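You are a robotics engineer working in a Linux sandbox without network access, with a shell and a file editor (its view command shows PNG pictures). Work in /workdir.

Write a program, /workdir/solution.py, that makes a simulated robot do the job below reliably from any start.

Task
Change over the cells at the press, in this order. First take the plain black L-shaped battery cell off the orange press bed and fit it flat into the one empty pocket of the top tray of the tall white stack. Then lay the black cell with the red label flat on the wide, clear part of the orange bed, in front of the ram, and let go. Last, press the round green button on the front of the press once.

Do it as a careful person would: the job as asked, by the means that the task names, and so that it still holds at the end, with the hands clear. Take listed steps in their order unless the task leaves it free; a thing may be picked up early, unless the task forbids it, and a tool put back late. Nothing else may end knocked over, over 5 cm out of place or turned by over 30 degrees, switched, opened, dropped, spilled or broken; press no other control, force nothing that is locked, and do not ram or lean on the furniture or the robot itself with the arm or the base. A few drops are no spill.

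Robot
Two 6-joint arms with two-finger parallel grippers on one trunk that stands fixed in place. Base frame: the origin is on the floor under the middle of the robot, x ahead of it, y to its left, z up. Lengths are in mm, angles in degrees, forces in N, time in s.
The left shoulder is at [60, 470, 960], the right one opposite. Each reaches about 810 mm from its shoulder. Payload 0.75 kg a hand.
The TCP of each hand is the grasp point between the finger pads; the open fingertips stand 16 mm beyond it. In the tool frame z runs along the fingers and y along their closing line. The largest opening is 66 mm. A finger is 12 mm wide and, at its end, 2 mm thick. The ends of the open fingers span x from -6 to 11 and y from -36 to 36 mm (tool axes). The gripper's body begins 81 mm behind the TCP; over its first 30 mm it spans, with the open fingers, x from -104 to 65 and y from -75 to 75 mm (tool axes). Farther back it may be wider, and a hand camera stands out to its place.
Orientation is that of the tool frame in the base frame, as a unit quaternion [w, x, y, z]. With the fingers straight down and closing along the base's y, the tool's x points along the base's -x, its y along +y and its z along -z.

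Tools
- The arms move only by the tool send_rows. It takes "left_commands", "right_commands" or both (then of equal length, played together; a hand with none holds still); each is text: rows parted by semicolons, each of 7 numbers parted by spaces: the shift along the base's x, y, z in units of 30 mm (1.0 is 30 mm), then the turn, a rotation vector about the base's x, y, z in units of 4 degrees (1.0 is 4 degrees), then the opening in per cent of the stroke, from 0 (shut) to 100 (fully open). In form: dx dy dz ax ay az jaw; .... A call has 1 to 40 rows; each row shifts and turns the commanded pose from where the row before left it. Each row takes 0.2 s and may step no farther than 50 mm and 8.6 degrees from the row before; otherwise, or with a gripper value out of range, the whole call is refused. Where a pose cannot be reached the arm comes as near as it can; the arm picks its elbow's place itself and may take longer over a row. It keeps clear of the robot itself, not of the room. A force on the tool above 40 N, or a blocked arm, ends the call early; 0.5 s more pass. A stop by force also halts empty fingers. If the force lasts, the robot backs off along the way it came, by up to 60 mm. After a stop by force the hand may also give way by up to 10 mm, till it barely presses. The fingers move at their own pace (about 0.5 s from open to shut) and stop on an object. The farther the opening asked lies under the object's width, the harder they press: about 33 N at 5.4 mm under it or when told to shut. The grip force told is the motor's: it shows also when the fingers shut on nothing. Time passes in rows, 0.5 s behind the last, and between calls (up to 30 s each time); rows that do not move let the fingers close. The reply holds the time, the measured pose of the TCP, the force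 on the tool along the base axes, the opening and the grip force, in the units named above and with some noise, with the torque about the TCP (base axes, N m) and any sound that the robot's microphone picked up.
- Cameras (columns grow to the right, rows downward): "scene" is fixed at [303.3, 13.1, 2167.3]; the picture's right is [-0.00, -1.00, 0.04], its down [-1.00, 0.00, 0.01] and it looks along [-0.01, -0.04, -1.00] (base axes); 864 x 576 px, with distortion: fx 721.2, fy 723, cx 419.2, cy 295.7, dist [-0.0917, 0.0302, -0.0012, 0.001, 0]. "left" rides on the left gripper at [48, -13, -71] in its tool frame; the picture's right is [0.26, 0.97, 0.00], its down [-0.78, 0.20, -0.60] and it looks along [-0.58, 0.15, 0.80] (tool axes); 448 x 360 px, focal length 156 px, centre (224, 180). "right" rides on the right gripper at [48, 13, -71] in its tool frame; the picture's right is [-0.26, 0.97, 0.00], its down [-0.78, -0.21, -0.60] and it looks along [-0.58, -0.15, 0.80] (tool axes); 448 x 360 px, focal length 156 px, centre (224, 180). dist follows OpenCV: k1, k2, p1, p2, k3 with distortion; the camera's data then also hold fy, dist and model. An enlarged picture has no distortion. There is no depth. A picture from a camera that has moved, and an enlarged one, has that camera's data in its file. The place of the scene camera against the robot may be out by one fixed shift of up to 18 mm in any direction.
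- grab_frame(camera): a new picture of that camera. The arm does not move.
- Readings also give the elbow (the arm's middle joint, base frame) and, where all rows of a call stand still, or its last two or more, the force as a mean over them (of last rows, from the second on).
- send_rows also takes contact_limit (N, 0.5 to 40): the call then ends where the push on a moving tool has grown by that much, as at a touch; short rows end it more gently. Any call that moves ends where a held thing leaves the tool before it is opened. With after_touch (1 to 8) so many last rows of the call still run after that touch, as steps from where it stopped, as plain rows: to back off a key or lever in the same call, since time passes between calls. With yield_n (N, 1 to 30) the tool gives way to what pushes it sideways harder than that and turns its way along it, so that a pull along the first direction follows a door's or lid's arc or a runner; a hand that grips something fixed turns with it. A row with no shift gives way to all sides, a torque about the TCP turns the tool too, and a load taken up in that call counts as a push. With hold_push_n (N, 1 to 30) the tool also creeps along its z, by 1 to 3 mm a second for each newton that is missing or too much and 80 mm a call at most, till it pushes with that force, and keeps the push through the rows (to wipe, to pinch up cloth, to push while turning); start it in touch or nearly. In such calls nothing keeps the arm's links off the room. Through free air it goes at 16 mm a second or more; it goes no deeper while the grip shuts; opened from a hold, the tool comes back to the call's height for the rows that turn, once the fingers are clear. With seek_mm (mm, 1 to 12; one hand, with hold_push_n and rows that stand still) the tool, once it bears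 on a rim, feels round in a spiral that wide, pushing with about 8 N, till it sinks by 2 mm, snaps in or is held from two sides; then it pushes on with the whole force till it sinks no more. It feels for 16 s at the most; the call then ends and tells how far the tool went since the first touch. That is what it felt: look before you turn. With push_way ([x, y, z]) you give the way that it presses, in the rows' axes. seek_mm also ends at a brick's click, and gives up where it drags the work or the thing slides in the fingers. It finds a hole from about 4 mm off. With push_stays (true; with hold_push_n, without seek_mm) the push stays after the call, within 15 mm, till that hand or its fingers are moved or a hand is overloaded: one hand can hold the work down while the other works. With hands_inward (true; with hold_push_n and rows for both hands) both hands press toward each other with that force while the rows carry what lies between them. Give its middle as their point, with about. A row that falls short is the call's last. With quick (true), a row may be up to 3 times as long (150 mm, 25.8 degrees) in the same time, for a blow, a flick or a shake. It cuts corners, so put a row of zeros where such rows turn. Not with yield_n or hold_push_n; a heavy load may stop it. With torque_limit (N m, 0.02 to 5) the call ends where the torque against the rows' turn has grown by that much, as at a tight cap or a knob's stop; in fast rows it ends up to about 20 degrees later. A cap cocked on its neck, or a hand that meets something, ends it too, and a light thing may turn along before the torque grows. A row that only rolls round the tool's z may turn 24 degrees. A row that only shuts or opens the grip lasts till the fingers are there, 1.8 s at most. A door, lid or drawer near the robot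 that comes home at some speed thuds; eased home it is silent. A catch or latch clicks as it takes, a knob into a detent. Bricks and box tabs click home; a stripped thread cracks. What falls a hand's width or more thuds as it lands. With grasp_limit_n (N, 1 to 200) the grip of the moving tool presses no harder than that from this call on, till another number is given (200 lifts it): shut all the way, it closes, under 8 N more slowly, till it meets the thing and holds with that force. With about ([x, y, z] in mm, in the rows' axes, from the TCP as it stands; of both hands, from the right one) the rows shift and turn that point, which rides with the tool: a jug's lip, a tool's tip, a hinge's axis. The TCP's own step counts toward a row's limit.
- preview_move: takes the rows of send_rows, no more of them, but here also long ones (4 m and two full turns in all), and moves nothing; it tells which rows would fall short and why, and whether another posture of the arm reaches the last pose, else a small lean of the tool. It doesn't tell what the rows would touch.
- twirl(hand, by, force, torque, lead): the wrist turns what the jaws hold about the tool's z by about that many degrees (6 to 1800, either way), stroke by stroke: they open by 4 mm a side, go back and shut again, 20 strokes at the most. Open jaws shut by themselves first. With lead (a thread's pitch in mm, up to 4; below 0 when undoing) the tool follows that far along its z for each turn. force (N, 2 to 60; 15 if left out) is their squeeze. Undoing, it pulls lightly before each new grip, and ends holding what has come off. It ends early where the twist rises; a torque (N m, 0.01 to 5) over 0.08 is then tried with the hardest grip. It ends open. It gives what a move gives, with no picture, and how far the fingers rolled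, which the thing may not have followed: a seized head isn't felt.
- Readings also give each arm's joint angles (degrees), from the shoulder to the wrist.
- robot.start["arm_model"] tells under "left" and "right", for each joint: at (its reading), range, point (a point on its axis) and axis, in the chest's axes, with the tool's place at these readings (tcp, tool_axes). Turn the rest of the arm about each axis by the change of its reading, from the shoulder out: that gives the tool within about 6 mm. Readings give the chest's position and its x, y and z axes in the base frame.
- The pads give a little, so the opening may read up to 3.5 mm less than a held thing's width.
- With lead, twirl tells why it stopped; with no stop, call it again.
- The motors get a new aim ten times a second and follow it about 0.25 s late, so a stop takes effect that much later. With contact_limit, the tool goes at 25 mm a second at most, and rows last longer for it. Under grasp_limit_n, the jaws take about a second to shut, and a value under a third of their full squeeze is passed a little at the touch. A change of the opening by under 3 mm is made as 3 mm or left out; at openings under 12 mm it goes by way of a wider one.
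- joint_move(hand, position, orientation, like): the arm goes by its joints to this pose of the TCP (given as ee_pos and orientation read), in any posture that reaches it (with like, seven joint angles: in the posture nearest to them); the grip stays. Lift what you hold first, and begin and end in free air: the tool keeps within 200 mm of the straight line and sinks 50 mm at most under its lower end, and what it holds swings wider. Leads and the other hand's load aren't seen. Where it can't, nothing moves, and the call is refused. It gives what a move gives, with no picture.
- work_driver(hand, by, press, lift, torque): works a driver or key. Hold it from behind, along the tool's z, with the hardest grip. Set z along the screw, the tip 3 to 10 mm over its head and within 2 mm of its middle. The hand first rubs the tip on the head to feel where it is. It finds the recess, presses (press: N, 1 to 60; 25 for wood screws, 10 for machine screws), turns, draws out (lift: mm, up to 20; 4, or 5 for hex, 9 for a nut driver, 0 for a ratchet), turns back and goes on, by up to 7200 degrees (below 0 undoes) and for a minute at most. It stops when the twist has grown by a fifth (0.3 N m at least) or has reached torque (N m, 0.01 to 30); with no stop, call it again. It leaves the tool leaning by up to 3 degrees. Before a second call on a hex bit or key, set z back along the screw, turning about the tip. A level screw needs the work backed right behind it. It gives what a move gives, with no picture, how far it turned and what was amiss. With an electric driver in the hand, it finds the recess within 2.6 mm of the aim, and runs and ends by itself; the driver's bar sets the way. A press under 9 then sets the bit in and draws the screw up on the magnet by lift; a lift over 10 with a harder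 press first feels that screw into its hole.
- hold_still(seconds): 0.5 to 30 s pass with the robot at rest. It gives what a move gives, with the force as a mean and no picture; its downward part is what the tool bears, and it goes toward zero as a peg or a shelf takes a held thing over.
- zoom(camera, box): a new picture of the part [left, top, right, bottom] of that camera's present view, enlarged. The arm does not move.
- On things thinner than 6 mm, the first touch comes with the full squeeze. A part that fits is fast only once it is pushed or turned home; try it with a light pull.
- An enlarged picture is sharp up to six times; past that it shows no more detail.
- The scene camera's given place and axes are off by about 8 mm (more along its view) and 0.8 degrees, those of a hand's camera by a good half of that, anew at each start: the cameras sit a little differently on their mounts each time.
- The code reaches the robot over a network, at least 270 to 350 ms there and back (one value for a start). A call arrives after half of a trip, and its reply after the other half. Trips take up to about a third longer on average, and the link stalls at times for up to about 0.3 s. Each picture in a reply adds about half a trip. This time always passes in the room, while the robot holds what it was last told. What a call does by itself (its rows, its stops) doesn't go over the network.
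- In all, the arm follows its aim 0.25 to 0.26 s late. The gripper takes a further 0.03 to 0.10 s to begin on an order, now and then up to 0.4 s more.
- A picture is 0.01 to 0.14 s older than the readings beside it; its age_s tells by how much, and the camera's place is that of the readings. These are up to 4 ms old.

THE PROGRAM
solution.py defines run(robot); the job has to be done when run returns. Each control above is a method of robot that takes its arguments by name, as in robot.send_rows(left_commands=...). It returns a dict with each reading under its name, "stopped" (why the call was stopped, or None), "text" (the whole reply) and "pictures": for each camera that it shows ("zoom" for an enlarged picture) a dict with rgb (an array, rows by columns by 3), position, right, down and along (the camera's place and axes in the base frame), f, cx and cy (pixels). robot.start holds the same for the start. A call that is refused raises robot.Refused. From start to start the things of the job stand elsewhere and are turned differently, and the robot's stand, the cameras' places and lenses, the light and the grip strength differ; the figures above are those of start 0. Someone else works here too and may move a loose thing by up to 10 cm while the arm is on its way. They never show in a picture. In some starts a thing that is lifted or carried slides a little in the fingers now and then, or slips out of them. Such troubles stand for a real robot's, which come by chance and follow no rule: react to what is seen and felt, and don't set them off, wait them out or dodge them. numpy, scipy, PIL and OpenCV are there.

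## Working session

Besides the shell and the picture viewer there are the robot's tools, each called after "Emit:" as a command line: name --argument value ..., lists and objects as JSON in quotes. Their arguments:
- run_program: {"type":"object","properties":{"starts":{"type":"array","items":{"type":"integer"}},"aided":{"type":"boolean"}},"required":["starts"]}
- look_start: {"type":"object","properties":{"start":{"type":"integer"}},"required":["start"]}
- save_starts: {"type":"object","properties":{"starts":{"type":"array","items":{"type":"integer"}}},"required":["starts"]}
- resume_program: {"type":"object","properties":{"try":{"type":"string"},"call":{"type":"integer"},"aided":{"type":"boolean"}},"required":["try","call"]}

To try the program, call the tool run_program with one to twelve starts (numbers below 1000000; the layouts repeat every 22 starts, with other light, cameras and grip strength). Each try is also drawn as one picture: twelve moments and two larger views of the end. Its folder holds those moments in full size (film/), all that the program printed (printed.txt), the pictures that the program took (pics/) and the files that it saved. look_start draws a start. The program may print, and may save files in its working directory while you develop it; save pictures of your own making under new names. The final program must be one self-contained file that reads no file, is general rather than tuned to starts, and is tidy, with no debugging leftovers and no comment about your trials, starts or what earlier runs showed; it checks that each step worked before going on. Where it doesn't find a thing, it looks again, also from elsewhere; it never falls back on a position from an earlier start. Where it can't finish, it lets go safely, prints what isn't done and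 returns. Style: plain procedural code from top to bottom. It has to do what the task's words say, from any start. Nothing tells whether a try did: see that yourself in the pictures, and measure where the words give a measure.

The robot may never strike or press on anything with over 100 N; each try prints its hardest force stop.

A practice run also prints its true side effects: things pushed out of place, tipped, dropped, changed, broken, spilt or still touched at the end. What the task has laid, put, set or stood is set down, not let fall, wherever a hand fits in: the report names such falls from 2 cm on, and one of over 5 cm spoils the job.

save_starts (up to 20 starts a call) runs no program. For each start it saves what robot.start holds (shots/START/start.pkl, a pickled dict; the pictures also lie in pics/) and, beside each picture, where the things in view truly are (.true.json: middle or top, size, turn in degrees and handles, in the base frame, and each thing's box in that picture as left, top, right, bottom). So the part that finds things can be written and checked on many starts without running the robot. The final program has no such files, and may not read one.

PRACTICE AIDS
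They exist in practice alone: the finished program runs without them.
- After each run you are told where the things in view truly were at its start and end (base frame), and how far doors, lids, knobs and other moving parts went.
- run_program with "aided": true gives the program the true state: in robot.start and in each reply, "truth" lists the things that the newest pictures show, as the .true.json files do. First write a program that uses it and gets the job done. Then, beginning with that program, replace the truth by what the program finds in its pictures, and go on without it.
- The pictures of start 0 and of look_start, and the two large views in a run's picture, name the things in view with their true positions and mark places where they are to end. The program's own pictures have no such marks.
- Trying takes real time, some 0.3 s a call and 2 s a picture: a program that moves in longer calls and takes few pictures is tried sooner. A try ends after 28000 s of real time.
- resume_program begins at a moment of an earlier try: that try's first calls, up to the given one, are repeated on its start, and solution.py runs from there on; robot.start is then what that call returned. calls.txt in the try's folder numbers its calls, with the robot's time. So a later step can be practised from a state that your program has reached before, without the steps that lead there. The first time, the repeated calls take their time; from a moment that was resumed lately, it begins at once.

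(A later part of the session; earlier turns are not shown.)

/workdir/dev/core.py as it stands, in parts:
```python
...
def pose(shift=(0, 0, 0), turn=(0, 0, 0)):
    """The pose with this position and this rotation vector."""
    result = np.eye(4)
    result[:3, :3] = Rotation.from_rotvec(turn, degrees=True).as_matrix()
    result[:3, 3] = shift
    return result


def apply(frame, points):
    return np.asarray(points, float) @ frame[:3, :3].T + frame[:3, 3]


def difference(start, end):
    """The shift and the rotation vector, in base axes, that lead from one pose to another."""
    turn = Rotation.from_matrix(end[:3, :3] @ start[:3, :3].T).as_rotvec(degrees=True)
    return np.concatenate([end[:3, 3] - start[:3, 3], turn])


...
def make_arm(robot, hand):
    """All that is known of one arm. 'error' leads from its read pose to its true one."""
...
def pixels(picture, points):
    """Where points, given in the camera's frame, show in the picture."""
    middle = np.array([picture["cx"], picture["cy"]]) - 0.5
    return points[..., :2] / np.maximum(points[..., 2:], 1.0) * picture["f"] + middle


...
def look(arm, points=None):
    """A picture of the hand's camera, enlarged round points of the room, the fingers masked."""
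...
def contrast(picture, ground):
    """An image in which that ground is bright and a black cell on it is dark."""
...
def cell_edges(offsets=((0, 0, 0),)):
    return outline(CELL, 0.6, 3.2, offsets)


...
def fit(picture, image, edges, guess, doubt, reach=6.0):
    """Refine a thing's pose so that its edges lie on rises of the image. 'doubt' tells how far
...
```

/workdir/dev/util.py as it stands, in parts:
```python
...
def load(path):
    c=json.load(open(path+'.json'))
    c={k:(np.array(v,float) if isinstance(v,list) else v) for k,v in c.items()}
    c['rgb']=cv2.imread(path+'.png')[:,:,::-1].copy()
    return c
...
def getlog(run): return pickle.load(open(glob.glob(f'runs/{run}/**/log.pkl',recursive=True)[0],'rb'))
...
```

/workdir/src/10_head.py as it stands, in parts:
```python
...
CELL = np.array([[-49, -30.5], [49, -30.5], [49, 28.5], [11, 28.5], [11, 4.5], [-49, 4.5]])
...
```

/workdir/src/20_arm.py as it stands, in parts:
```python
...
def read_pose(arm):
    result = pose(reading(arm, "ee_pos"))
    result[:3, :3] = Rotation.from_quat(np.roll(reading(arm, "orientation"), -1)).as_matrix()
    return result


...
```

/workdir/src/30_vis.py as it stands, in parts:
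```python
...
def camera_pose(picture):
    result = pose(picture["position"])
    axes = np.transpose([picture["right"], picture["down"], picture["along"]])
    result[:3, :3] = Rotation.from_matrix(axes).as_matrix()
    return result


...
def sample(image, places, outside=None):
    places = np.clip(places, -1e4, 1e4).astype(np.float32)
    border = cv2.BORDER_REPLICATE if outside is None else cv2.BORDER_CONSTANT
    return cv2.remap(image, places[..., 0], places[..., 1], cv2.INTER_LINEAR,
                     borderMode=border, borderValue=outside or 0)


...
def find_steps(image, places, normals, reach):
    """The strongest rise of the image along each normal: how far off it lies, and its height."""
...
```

View /workdir/v/a.png

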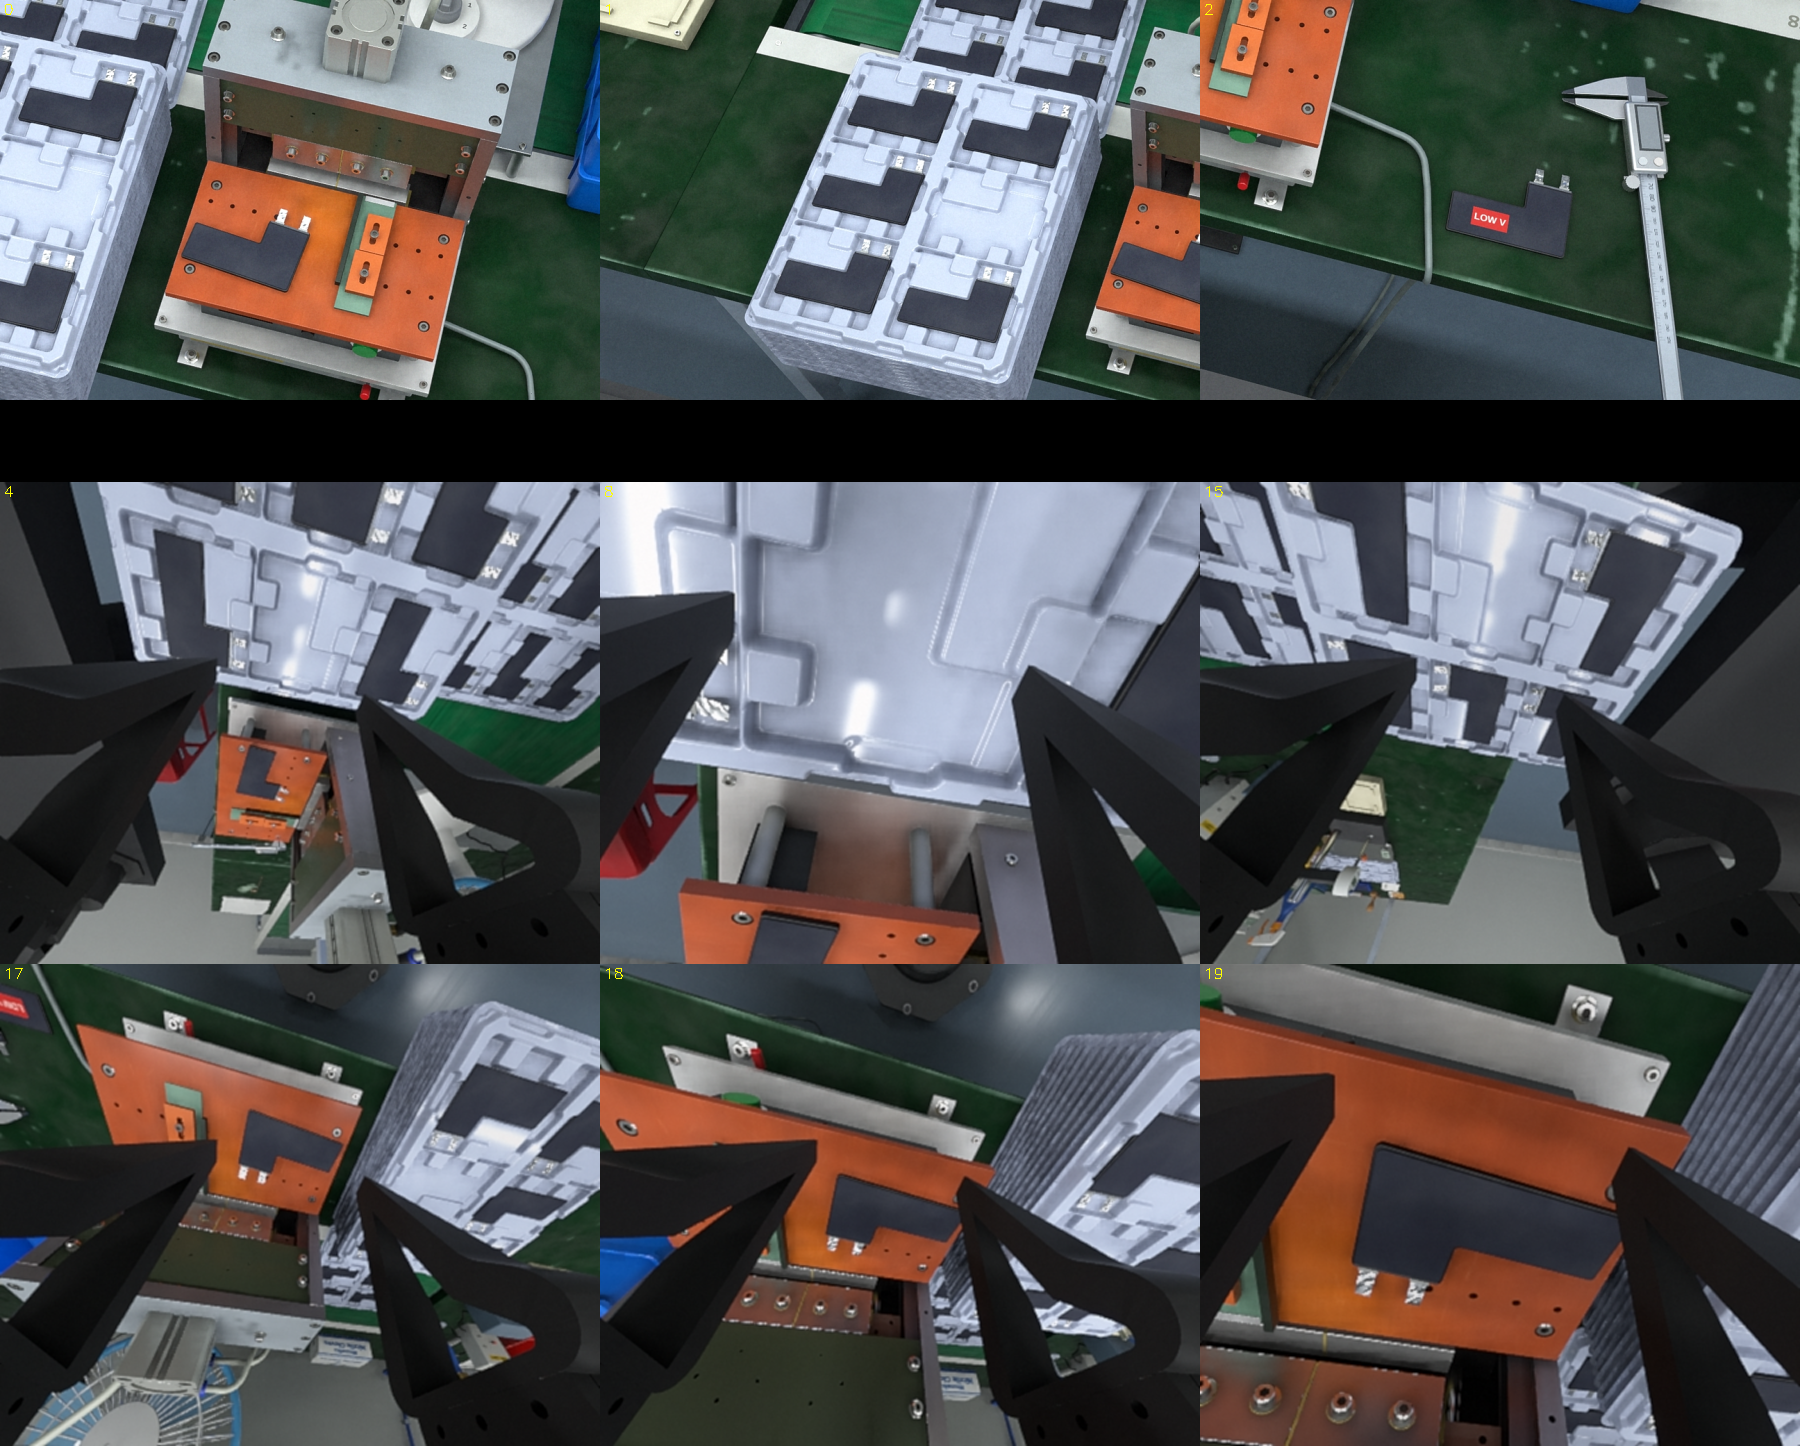

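```bash
cd /workdir; cat > dev/off.py <<'E'
# offline helpers: rebuild arm/picture state from old logs
from util import *
import core
from core import *
np.set_printoptions(precision=2,suppress=True,linewidth=200)
def truth(i):
    t=json.load(open(f'shots/{i}/pics/000_scene.true.json'))['things'];T={}
    for a in t:T.setdefault(a['name'],a)
    return T
class FakeRobot:
    def __init__(s,i):
        s.start=pickle.load(open(f'shots/{i}/start.pkl','rb')); s.pic=None
    def zoom(s,camera,box): return {'pictures':{'zoom':s.pic}}
def logged_look(arm,l):
    arm['reply']=l['r'];arm['robot'].pic=l['pic']
    return look(arm)
def draw(picture,frame,edges,im=None,col=(0,255,0),s=2):
    if im is None: im=cv2.resize(picture['rgb'],None,fx=s,fy=s,interpolation=cv2.INTER_CUBIC)
    low,high,ways,out=edges
    f=inv(picture['eye'])@frame
    facing=np.sum((inv(f)[:3,3]-high)*out,axis=1)>0
    P=apply(f,np.where(facing[:,None],low,high));u=(pixels(picture,P)+.5)*s-.5
    for p,z in zip(u,P[:,2]):
        if z>10 and abs(p).max()<5000: cv2.circle(im,(int(round(p[0]*16)),int(round(p[1]*16))),12,col,-1,cv2.LINE_AA,4)
    return im
E
cat > dev/t9.py <<'E'
from off import *
import time
offs=[(0,99,0),(0,-99,0),(-124,99,0),(-124,0,0),(-124,-99,0)]
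E5=cell_edges(offs)
data=[]
for run,i,y in(('006_start0',0,201),('006_start3',3,251),('005_start7',7,201),('005_start2',2,251)):
    W=pose((429,y,860),(0,0,-88.7));arm=make_arm(FakeRobot(i),'left');print(run)
    for l in getlog(run):
        if l['tag']!='tray' or l['cam']!='left':continue
        arm['error'][:]=0
        p=logged_look(arm,l);best=None;t=time.time()
        for d in((0,0),(12,0),(-12,0),(0,12),(0,-12)):
            r=fit(p,contrast(p,'tray'),E5,pose((*d,0))@W,np.array([15,15,10,4,4,4.]),reach=10)
            if best is None or r[2]>best[2]:best=r
        seen,share,n=best
        e=difference(p['read'],W@inv(seen)@p['read'])
        print(p['read'][:3,3],e,round(share,2),n,round((time.time()-t)/5,2))
        data.append((p,seen))
pickle.dump(data,open('dev/trayfits.pkl','wb'))
E
python3 dev/t9.py
```

```text
006_start0
[417.12 201.41 977.82] [ 7.6   3.9   0.41  2.65 -0.29 -6.  ] 0.95 260 0.05
[401.16 186.28 966.23] [ 7.28  4.17 -0.02  2.23 -0.5  -6.04] 0.97 245 0.05
[415.19 197.71 963.52] [ 7.66  3.86 -0.03  2.55 -0.23 -6.05] 0.95 246 0.05
[424.72 212.63 968.03] [ 7.25  3.71  0.32  2.71 -0.22 -6.06] 0.9 246 0.05
[401.31 187.59 967.07] [ 7.52 -7.53 -0.02  2.19 -0.49 -6.1 ] 0.56 138 0.05
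[424.61 213.44 967.72] [ 7.3   3.89  0.29  2.67 -0.13 -6.08] 0.92 250 0.05
[418.91 203.11 979.24] [ 7.58  3.84  0.65  2.71 -0.25 -5.94] 0.92 259 0.06
[400.74 198.94 965.65] [ 7.32  4.22  0.11  2.34 -0.37 -6.11] 0.95 251 0.05
[416.03 216.86 961.34] [ 7.53  4.19  0.49  2.37 -0.03 -6.1 ] 0.93 253 0.06
[416.7  205.72 963.19] [ 7.68  4.04  0.44  2.64 -0.2  -6.08] 0.92 244 0.05
[411.77 209.7  954.88] [ 7.61  4.08  0.07  2.37 -0.21 -6.17] 0.91 236 0.05
[412.69 205.67 954.08] [ 7.65  4.01  0.11  2.44 -0.19 -6.15] 0.94 240 0.05
[420.48 195.52 970.95] [ 7.3   4.2   0.01  2.59 -0.39 -6.  ] 0.95 242 0.05
[408.11 185.59 961.66] [ 6.98  4.09 -0.02  2.28 -0.62 -6.1 ] 0.94 218 0.06
[415.06 200.11 963.43] [ 7.04  3.76  0.21  2.67 -0.33 -6.12] 0.93 241 0.06
[398.76 196.66 964.97] [ 7.45  4.42  0.23  2.22 -0.37 -6.09] 0.96 247 0.05
006_start3
[413.4  252.15 978.01] [-1.65 -3.51  2.8  -0.44 -1.65 -0.93] 0.93 231 0.04
[400.64 238.68 967.54] [-2.48 -3.33  2.5  -0.76 -1.92 -0.9 ] 0.93 224 0.05
[413.68 252.2  965.51] [-1.7  -3.5   2.45 -0.4  -1.71 -0.94] 0.89 217 0.04
[422.22 265.9  968.6 ] [-1.22 -3.88  2.88 -0.11 -1.52 -0.97] 0.89 236 0.04
[401.1  238.11 967.28] [-2.54 -3.22  2.36 -0.7  -2.   -0.88] 0.9 218 0.05
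[422.64 264.9  969.28] [-1.04 -3.82  2.9  -0.09 -1.47 -0.98] 0.89 236 0.05
[417.86 254.92 980.52] [-1.15 -4.11  2.83 -0.3  -1.52 -0.94] 0.91 240 0.04
[399.49 250.77 968.3 ] [-1.82 -3.26  2.61 -0.5  -1.8  -0.88] 0.92 220 0.05
[413.1  270.39 963.07] [-1.03 -3.8   2.26 -0.19 -1.55 -0.97] 0.86 234 0.04
[415.67 255.66 964.29] [-1.67 -3.6   2.49 -0.34 -1.66 -0.97] 0.92 231 0.04
[411.35 260.4  955.36] [-1.64 -3.51  2.34 -0.36 -1.66 -0.91] 0.9 218 0.04
[411.55 257.18 957.  ] [-1.79 -3.33  2.5  -0.42 -1.74 -0.95] 0.9 219 0.04
[419.2  247.88 971.86] [-1.25 -3.53  2.42 -0.38 -1.56 -0.88] 0.89 222 0.04
[407.65 238.34 963.83] [-3.35 -2.8   2.4  -0.83 -2.2  -0.88] 0.85 192 0.04
[412.31 253.99 965.31] [-1.65 -3.47  2.81 -0.38 -1.77 -0.94] 0.88 214 0.04
[396.72 248.72 965.8 ] [-1.8  -3.17  2.6  -0.7  -1.89 -0.92] 0.95 226 0.04
005_start7
[ 417.92  200.07 1060.01] [ 8.97  0.9  -0.4   0.79  0.32 -0.47] 0.87 302 0.04
[ 417.36  200.14 1002.91] [ 7.49 -1.41 -0.8   1.52  0.09 -0.73] 0.9 249 0.04
[416.86 201.53 962.88] [ 6.36 -1.07 -0.86  1.45 -0.16 -1.01] 0.92 203 0.04
[417.2  200.89 927.53] [ 5.4  -1.28 -1.03  1.15 -0.46 -1.19] 0.88 154 0.03
[416.97 200.67 908.01] [ 6.03 -1.16 -1.03  1.   -0.2  -1.18] 0.9 131 0.03
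[417.06 198.41 993.16] [ 2.21  5.17 -0.01  1.02 -0.9  -0.86] 0.82 290 0.05
[415.28 230.87 990.42] [-2.62  3.16 -1.34  1.39 -0.81 -0.69] 0.87 289 0.05
[413.88 231.16 914.63] [-4.7   3.11 -1.3   1.11 -1.35 -1.2 ] 0.75 190 0.05
005_start2
[ 416.25  252.17 1060.6 ] [-1.07 -1.31 -2.09 -3.59  0.82  0.67] 0.67 227 0.05
[ 415.85  252.39 1007.92] [-1.21 -9.19 -2.01 -3.8   0.76  1.32] 0.85 232 0.04
[415.93 252.39 957.08] [-1.88 -9.32 -2.11 -3.54  0.51  2.01] 0.85 166 0.04
[416.21 253.12 927.16] [-4.19 -8.47 -2.01 -4.24 -0.38  2.2 ] 0.84 130 0.04
[415.49 252.48 908.52] [-5.34 -4.   15.14 -3.92 -6.58  2.01] 0.61 98 0.04
[417.   247.52 994.71] [ 1.42 -3.96 -1.15 -3.98  0.73  1.36] 0.8 298 0.05
[416.48 282.08 991.15] [-0.79  0.33 -2.77 -4.05  1.19  1.74] 0.88 294 0.04
[416.87 282.72 916.62] [-1.73  1.05 -2.79 -3.93  0.61  2.38] 0.77 200 0.04
```

```bash
cd /workdir; cat > dev/t10.py <<'E'
from off import *
data=pickle.load(open('dev/trayfits.pkl','rb'))
offs=[(0,99,0),(0,-99,0),(-124,99,0),(-124,0,0),(-124,-99,0)]
low,high,ways,out=cell_edges(offs)
n=len(low)//5
# edge index
P=low[:n];I=np.zeros(n,int)
for k,(a,b) in enumerate(zip(CELL,np.roll(CELL,-1,0))):
    d=(b-a)/norm(b-a);on=(abs((P[:,:2]-a)@[d[1],-d[0]])<1e-6)&(abs(ways[:n,:2]@d-1)<1e-6);I[on]=k
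I=np.tile(I,5);K=np.repeat(np.arange(5),n)
obs=[]
for j,(p,seen) in enumerate(data):
    if j in(4,44,40) or (j<32 and j%3):continue
    f=inv(p['eye'])@seen;eye=inv(f)[:3,3]
    facing=np.sum((eye-high)*out,1)>0
    pts=np.where(facing[:,None],low,high);pl=pixels(p,apply(f,pts))
    ok=(sample(p['clear'],pl[None],outside=0.)[0]>.99)&(apply(f,pts)[:,2]>20)
    nr=(pixels(p,apply(f,pts+ways))-pl)[:,::-1]*[1,-1];aw=pixels(p,apply(f,pts+out))-pl
    nr*=(np.sign(np.sum(nr*aw,1))/norm(nr,axis=1))[:,None]
    o,h=find_steps(contrast(p,'tray'),pl,nr,4);ok&=h>35
    obs.append((p,f,ok,pl+o[:,None]*nr,nr,facing,np.sum((eye-high)*out,1)/eye[2],np.sum(nr*aw,1)))
def res(x,split=False):
    R=[]
    for j,(p,f,ok,fd,nr,facing,tan,k) in enumerate(obs):
        c=x[20+6*j:26+6*j]
        pts=low*[1,1,0]+out*(x[:6][I]+x[8]*facing)[:,None]+np.where(facing,x[6],x[7])[:,None]*[0,0,1]
        pts=pts+np.array(offs)[K]*[x[9]/124,x[10]/99,0]
        r=np.sum((pixels(p,apply(f@pose(c[:3],c[3:]),pts))-fd)*nr,1)
        R.append(np.c_[r,r/k,I,tan,K,low[:,0]-np.array(offs)[K,0],low[:,1]-np.array(offs)[K,1]][ok])
    R=np.vstack(R)
    return R if split else np.r_[R[:,0],(x[7]-3.5)*30,x[10]*30,x[11:20],(x[1]-x[5])*30,(x[0])*30]
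x=np.zeros(20+6*len(obs));x[6:8]=.6,3.5
r=least_squares(res,x,loss='cauchy',f_scale=.3);print(r.x[:11],np.median(abs(r.fun)))
R=res(r.x,True)
for e in range(6):
    s='edge %d:'%e
    for a,b in((-3,-1),(-1,-.6),(-.6,-.3),(-.3,0),(0,.3),(.3,.6),(.6,1),(1,3)):
        m=(R[:,2]==e)&(R[:,3]>a)&(R[:,3]<=b)
        s+=' %5.2f/%4.2f(%3d)'%(-np.median(R[m,1]),np.median(abs(R[m,1]-np.median(R[m,1]))),m.sum()) if m.sum()>5 else '       -        '
    print(s)
for k in range(5):print(k,[round(-np.median(R[(R[:,2]==e)&(R[:,4]==k),1]),2) for e in range(6)])
E
python3 dev/t10.py 2>&1 | grep -v Warn
```

```text
  return _methods._mean(a, axis=axis, dtype=dtype,
  ret = ret.dtype.type(ret / rcount)
[ 1.35  1.98 -1.66  0.46 16.82  1.98  1.85  3.5  -0.01  5.02  4.09] 0.1546838963228247
edge 0: -0.01/0.09( 66)  0.02/0.15(1076) -0.03/0.17(480)  0.04/0.26(468) -0.13/0.20(306)  0.03/0.18(1326) -0.12/0.28(246)       -        
edge 1:       -               -          0.05/0.21( 38) -0.01/0.09( 87)  0.04/0.10(885) -0.03/0.24(148) -0.21/0.21( 35)       -        
edge 2:       -               -               -               -               -               -               -               -        
edge 3:  0.37/0.06(  7)  0.84/0.88( 49) -1.36/0.20( 58)  1.24/0.13( 66)  0.16/0.41( 79) -0.05/0.12(172)       -               -        
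edge 4:       -               -               -               -               -               -               -               -        
edge 5: -0.37/0.21( 27) -0.20/0.25( 80) -0.04/0.12( 47)  0.01/0.08(272)  0.03/0.07(192)       -               -               -        
0 [np.float64(-0.06), np.float64(-0.25), np.float64(nan), np.float64(0.05), np.float64(nan), np.float64(0.02)]
1 [np.float64(0.02), np.float64(0.01), np.float64(nan), np.float64(-0.02), np.float64(nan), np.float64(-0.02)]
2 [np.float64(0.18), np.float64(0.08), np.float64(nan), np.float64(1.16), np.float64(nan), np.float64(nan)]
3 [np.float64(0.03), np.float64(-0.07), np.float64(nan), np.float64(0.45), np.float64(nan), np.float64(-0.26)]
4 [np.float64(-0.32), np.float64(0.0), np.float64(nan), np.float64(1.59), np.float64(nan), np.float64(-0.13)]
```

```bash
cd /workdir; sed -i 's/P=low\[:n\];/P=low[:n]-offs[0];/; s/x\[10\]\*30/x[10]*300/; s/(x\[0\])\*30\]/(x[0]-x[4])*30]/' dev/t10.py; sed -i 's/for k in range(5):print.*/for k in range(5):print(k,np.array([-np.median(R[(R[:,2]==e)\&(R[:,4]==k),1]) for e in range(6)]))/' dev/t10.py; python3 dev/t10.py 2>&1 | grep -v Warn
```

```text
  return _methods._mean(a, axis=axis, dtype=dtype,
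  ret = ret.dtype.type(ret / rcount)
[ 0.6  -0.04 -0.35  0.88  0.6  -0.04  1.91  3.5  -0.01 -0.09  0.  ] 0.15480813345704603
edge 0: -0.53/0.05( 19)  0.02/0.09(356)  0.03/0.18(222) -0.18/0.53(245)  0.00/0.22( 70)  0.02/0.18(745) -0.11/0.31(176)       -        
edge 1:       -               -          0.05/0.21( 38) -0.01/0.09( 87)  0.04/0.10(885) -0.04/0.24(148) -0.21/0.21( 35)       -        
edge 2:       -          0.23/0.13(329) -0.04/0.07( 61)  0.04/0.06(135) -0.40/0.12(126) -0.37/0.24(130)       -               -        
edge 3:  0.36/0.06(  7)  0.84/0.88( 49) -1.36/0.19( 58)  1.24/0.13( 66)  0.16/0.41( 79) -0.05/0.12(172)       -               -        
edge 4:  0.01/0.03( 42) -0.12/0.09(391) -0.11/0.18(197)  0.16/0.12( 88)  0.03/0.13(110)  0.10/0.13(451) -0.13/0.10( 70)       -        
edge 5: -0.40/0.17( 27) -0.20/0.25( 80) -0.05/0.12( 47)  0.00/0.08(272)  0.03/0.07(192)       -               -               -        
0 [-0.07 -0.25  0.36  0.05 -0.1   0.02]
1 [ 0.02  0.01 -0.27 -0.02  0.08 -0.02]
2 [ 0.26  0.08  0.16  1.16 -0.42   nan]
3 [-0.12 -0.07  0.03  0.45  0.16 -0.26]
4 [ 0.04  0.   -0.43  1.59 -0.15 -0.13]
```

```bash
cd /workdir; cat > dev/t11.py <<'E'
from off import *
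for run,i in(('005_start7',7),('005_start2',2),('006_start0',0)):
    arm=make_arm(FakeRobot(i),'left');print(run,arm['told_mount'][:3,3],Rot.from_matrix(arm['told_mount'][:3,:3]).as_rotvec(degrees=True))
    for l in getlog(run)[3:20:3]:
        if l['cam']!='left':continue
        arm['reply']=l['r'];m=inv(read_pose(arm))@camera_pose(l['pic']);print('  ',m[:3,3],Rot.from_matrix(m[:3,:3]).as_rotvec(degrees=True),l['r']['left_ee_pos'],l['r']['left_orientation'])
s=FakeRobot(7).start
print(s['left_ee_pos'],s['left_orientation'],s['arm_model']['left']['tcp'],s['arm_model']['left']['tool_axes'],s['chest position'])
for i in range(0,24,3):
  for h in('left','right'):
    arm=make_arm(FakeRobot(i),h);print(i,h,arm['told_mount'][:3,3],Rot.from_matrix(arm['told_mount'][:3,:3]).as_rotvec(degrees=True))
E
python3 dev/t11.py
```

```text
005_start7 [ 47.34 -13.58 -70.86] [-31.19 -24.03  72.55]
   [ 46.62 -12.23 -70.63] [-31.05 -23.91  72.79] [416.7, 200.6, 1060.4] [-0.002, 0.71, 0.705, 0.0]
   [ 47.37 -12.03 -70.47] [-31.07 -24.04  72.61] [415.8, 200.8, 928.0] [-0.001, 0.708, 0.706, 0.001]
   [ 47.23 -12.07 -70.7 ] [-30.98 -23.98  72.62] [415.2, 202.2, 908.8] [-0.003, 0.706, 0.708, -0.001]
   [ 46.83 -11.97 -70.58] [-31.11 -24.04  72.48] [416.9, 201.0, 909.5] [0.001, 0.706, 0.708, 0.0]
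   [ 48.59 -13.11 -70.79] [-31.02 -23.86  72.59] [415.7, 232.4, 990.7] [-0.004, 0.712, -0.702, -0.001]
   [ 47.26 -13.69 -71.31] [-31.12 -24.12  72.64] [354.1, -2.9, 928.1] [-0.004, -0.003, 1.0, 0.003]
005_start2 [ 47.12 -12.05 -70.47] [-31.16 -23.99  72.52]
   [ 48.54 -11.87 -70.61] [-31.18 -23.92  72.55] [416.0, 250.7, 1060.5] [0.0, 0.709, 0.705, -0.004]
   [ 48.93 -11.96 -70.42] [-31.21 -23.94  72.44] [416.0, 251.3, 927.2] [-0.001, 0.706, 0.708, -0.002]
   [ 48.6  -11.3  -70.47] [-31.09 -24.11  72.44] [415.4, 251.2, 908.3] [-0.002, 0.707, 0.707, 0.003]
   [ 48.68 -12.07 -70.62] [-31.15 -23.97  72.49] [417.5, 250.6, 909.1] [0.002, 0.708, 0.707, -0.001]
   [ 47.23 -14.3  -70.44] [-31.02 -23.73  72.55] [414.3, 282.5, 991.4] [-0.004, 0.71, -0.704, -0.004]
   [ 47.07 -12.3  -70.47] [-31.14 -23.99  72.56] [355.3, 48.6, 924.1] [-0.006, -0.001, 1.0, 0.005]
006_start0 [ 48.52 -14.19 -70.66] [-31.15 -23.97  72.44]
   [ 47.07 -13.04 -70.7 ] [-31.21 -23.94  72.46] [423.5, 214.1, 968.0] [-0.009, 0.708, 0.706, -0.001]
   [ 46.91 -12.99 -70.87] [-31.21 -23.82  72.47] [417.5, 204.6, 979.1] [-0.01, 0.702, 0.713, 0.002]
   [ 46.97 -13.66 -70.28] [-31.12 -24.04  72.42] [416.2, 207.3, 963.6] [-0.022, 0.692, 0.722, -0.007]
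   [ 46.16 -11.93 -70.43] [-31.35 -24.12  72.23] [418.0, 198.1, 971.0] [-0.007, 0.699, 0.715, -0.02]
   [ 46.56 -13.71 -70.07] [-31.01 -23.94  72.4 ] [398.5, 198.5, 965.7] [-0.033, 0.722, 0.69, -0.025]
[343.9, 85.3, 1044.1] [-0.004, 0.001, 1.0, 0.005] [344.0, 85.5, 84.3] [[-1.0, 0.0014, 0.0065], [0.0014, 0.9999, 0.0104], [-0.0064, 0.0104, -0.9999]] [-0.1, -0.0, 960.0]
0 left [ 48.52 -14.19 -70.66] [-31.15 -23.97  72.44]
0 right [ 47.45  11.58 -70.69] [-25.77 -33.35 100.7 ]
3 left [ 47.47 -11.55 -70.57] [-31.13 -24.02  72.39]
3 right [ 48.88  13.53 -70.62] [-25.73 -33.38 100.74]
6 left [ 47.7  -11.89 -70.54] [-31.26 -23.97  72.38]
6 right [ 48.82  13.89 -70.55] [-25.69 -33.41 100.74]
9 left [ 49.   -13.23 -70.51] [-31.12 -24.01  72.33]
9 right [ 48.28  11.59 -70.53] [-25.66 -33.31 100.71]
12 left [ 48.1  -11.45 -70.65] [-31.19 -23.97  72.5 ]
12 right [ 49.14  13.33 -70.32] [-25.82 -33.39 100.88]
15 left [ 47.5  -12.23 -70.82] [-31.23 -23.94  72.37]
15 right [ 47.84  13.73 -70.53] [-25.52 -33.31 100.78]
18 left [ 48.86 -13.14 -70.42] [-31.34 -24.08  72.42]
18 right [ 48.4   11.93 -70.71] [-25.82 -33.35 100.84]
21 left [ 47.22 -13.23 -70.63] [-31.23 -23.93  72.59]
21 right [ 47.27  13.28 -70.45] [-25.72 -33.38 100.97]
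```

```bash
cd /workdir; python3 - <<'E'
import sys; sys.path.insert(0,'dev')
from off import *
for h in('left','right'):
    a=make_arm(FakeRobot(0),h);print(h);print(a['axes']);print(a['pivots']);print(a['zero']);print(a['range'].T)
E
cat > src/10_head.py <<'E'
"""Cell changeover at the press.

The left hand moves the plain cell from the press bed into the empty tray pocket, the right
hand lays the red-label cell on the bed and then presses the green button once.

The scene camera finds the things roughly. The arms' readings are some degrees off, so each
hand then measures its own place by fitting known outlines in its camera's pictures.
Poses are 4 x 4 matrices; lengths are in mm and angles in degrees.
"""
import cv2
import numpy as np
from numpy.linalg import inv, norm
from scipy.optimize import least_squares
from scipy.spatial.transform import Rotation

# Heights of the surfaces that a cell can lie on, and the area in which things are sought.
LEVEL = {"bed": 875.0, "tray": 860.0, "bench": 760.0}
WORK_MIDDLE = [420.0, 0.0]
WORK_REACH = 520.0

# A cell, seen from above in its own frame: x along the long arm, the tabs toward +y.
CELL = np.array([[-49, -30.5], [49, -30.5], [49, 28.7], [10.4, 28.7], [10.4, 5.6], [-49, 5.6]])
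CELL_RIMS = (1.9, 3.5)
CELL_HULL = np.array([[x, y, z] for x, y in [(-49, -31), (49, -31), (49, 47), (11, 47), (-49, 6)]
                      for z in (0, 5)])
LABEL = np.array([[x, y, 4] for x in range(-27, -6, 2) for y in range(-17, -7, 2)])
GRIP_POINT = np.array([0.0, -12.5, 0.0])
GRIP_WIDTH = 36.0

# The tray's pockets about its middle, turned like the cells in them.
POCKETS = np.array([[x, y, 0.0] for x in (-62, 62) for y in (-99, 0, 99)])

# The press, in a frame on the middle of its bed's top, x toward the ram.
BED = np.array([[-68, -117], [68, -117], [68, 117], [-68, 117]])
BED_THICK = 10.0
CLEAR_SPOT = np.array([0.0, 48.0, 0.0])
CLEAR_REACH = 62.0
BUTTON = np.array([-61.0, -60.0, -39.0])
PRESS_BOXES = [([74, -123, -115], [170, 123, 131]), ([96, -30, 131], [170, 60, 190]),
               ([-46, -57, 0], [68, -19, 15]), ([-68, -117, -65], [74, 117, 0]),
               ([-77, -130, -115], [74, 130, -63])]

# The hand, in its tool frame. Finger points are for the +y finger with the jaws shut.
STROKE = 66.0
TIP = np.array([3.0, 0.0, 16.0])
TIP_HALF_WIDTH = 4.9
FINGER_EDGES = [([8.2, 2.8, 14.5], [12.3, 11.8, -6], [1, 1, 0], 14),
                ([5.9, 0, 16], [0.1, 0, 16], [0, -1, 1], 8),
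                ([-2.6, 0.15, 14], [-12.7, 2.95, -14], [-1, -1, 0], 14)]
FINGER_HULL = np.array([[7.9, 0, 16], [7.9, 2.1, 16], [-1.9, 0, 16], [-1.9, 2.1, 16], [16, 0, -27],
                        [18, 34, -32], [-18, 0, -27], [-18, 30, -27], [22, 36, -62], [22, 0, -62],
                        [-24, 0, -62], [-24, 36, -62]])
HAND_BOXES = [([-24, -75, -100], [24, 75, -81]), ([-104, -23, -128], [-60, 23, -83]),
              ([38, -27, -95], [66, 27, -68]), ([-22, -69, -81], [22, 69, -30]),
              ([-35, -35, -200], [35, 35, -100])]
HAND_POINTS = np.array([[x, y, z] for a, b in HAND_BOXES for x in np.linspace(a[0], b[0], 3)
                        for y in np.linspace(a[1], b[1], 7) for z in np.linspace(a[2], b[2], 3)])

# The arm: which of the seven readings are joints, how far each joint's command has to lead
# it before it moves, and the least bend of the elbow at which the arm still steers well.
JOINTS = [0, 1, 3, 4, 5, 6]
FRICTION_LEAD = np.array([0.17, 1.05, 0.42, 0.1, 0.18, 0.1])
LEAST_ELBOW = 36.0

# How high over a surface the hand travels and takes its last wide look.
HOVER = 35.0


# ---------------------------------------------------------------- poses

def pose(shift=(0, 0, 0), turn=(0, 0, 0)):
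    """The pose with this position and this rotation vector."""
    result = np.eye(4)
    result[:3, :3] = Rotation.from_rotvec(turn, degrees=True).as_matrix()
    result[:3, 3] = shift
    return result


def apply(frame, points):
    return np.asarray(points, float) @ frame[:3, :3].T + frame[:3, 3]


def difference(start, end):
    """The shift and the rotation vector, in base axes, that lead from one pose to another."""
    turn = Rotation.from_matrix(end[:3, :3] @ start[:3, :3].T).as_rotvec(degrees=True)
    return np.concatenate([end[:3, 3] - start[:3, 3], turn])


def displaced(frame, change):
    """The pose shifted and turned about its own origin, in base axes."""
    result = pose(frame[:3, 3] + change[:3], change[3:])
    result[:3, :3] = result[:3, :3] @ frame[:3, :3]
    return result


def raised(frame, height):
    return pose([0, 0, height]) @ frame


def yawed(frame, angle):
    return displaced(frame, [0, 0, 0, 0, 0, angle])


def heading(frame):
    """How far a pose is turned about the vertical, told by its y axis."""
    return np.degrees(np.arctan2(-frame[0, 1], frame[1, 1]))


def flat(frame, level):
    return pose([*frame[:2, 3], level], [0, 0, heading(frame)])


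def hand_pose(tip, yaw, lean=0.0):
    """Fingers down with their tips at a point. At yaw 0 the camera is on the robot's side;
    a positive lean tips the hand about its closing line toward the camera's side."""
    return pose(tip, [0, 0, yaw]) @ pose(turn=[0, 180 - lean, 0]) @ pose(-TIP)


E
```

```text
left
[[ 0.    0.   -1.  ]
 [ 0.8   0.6   0.  ]
 [ 0.8   0.6   0.  ]
 [-0.59  0.8  -0.11]
 [ 0.8   0.6   0.  ]
 [ 0.01 -0.01  1.  ]]
[[  60.09  470.09  912.1 ]
 [  60.09  470.09  960.1 ]
 [ 165.77  328.47 1209.7 ]
 [ 284.53  169.14 1232.5 ]
 [ 343.92   89.53 1243.8 ]
 [ 343.12   90.63 1139.1 ]]
[53.28 24.07 59.41 -0.03 97.26 53.21]
[[-175. -104.    2. -175. -105. -175.]
 [ 175.   70.  178.  175.  126.  175.]]
right
[[ 0.    0.    1.  ]
 [-0.76  0.66  0.  ]
 [-0.76  0.66  0.  ]
 [ 0.64  0.73  0.25]
 [-0.76  0.66  0.  ]
 [-0.01 -0.   -1.  ]]
[[  59.91 -469.91  912.  ]
 [  59.91 -469.91  960.1 ]
 [  96.21 -428.02 1260.9 ]
 [ 223.44 -281.64 1309.9 ]
 [ 286.96 -208.46 1334.4 ]
 [ 286.26 -208.96 1229.7 ]]
[ 49.04  -0.78  76.6    0.1  104.64  49.07]
[[-175. -104.    2. -175. -105. -175.]
 [ 175.   70.  178.  175.  126.  175.]]
```

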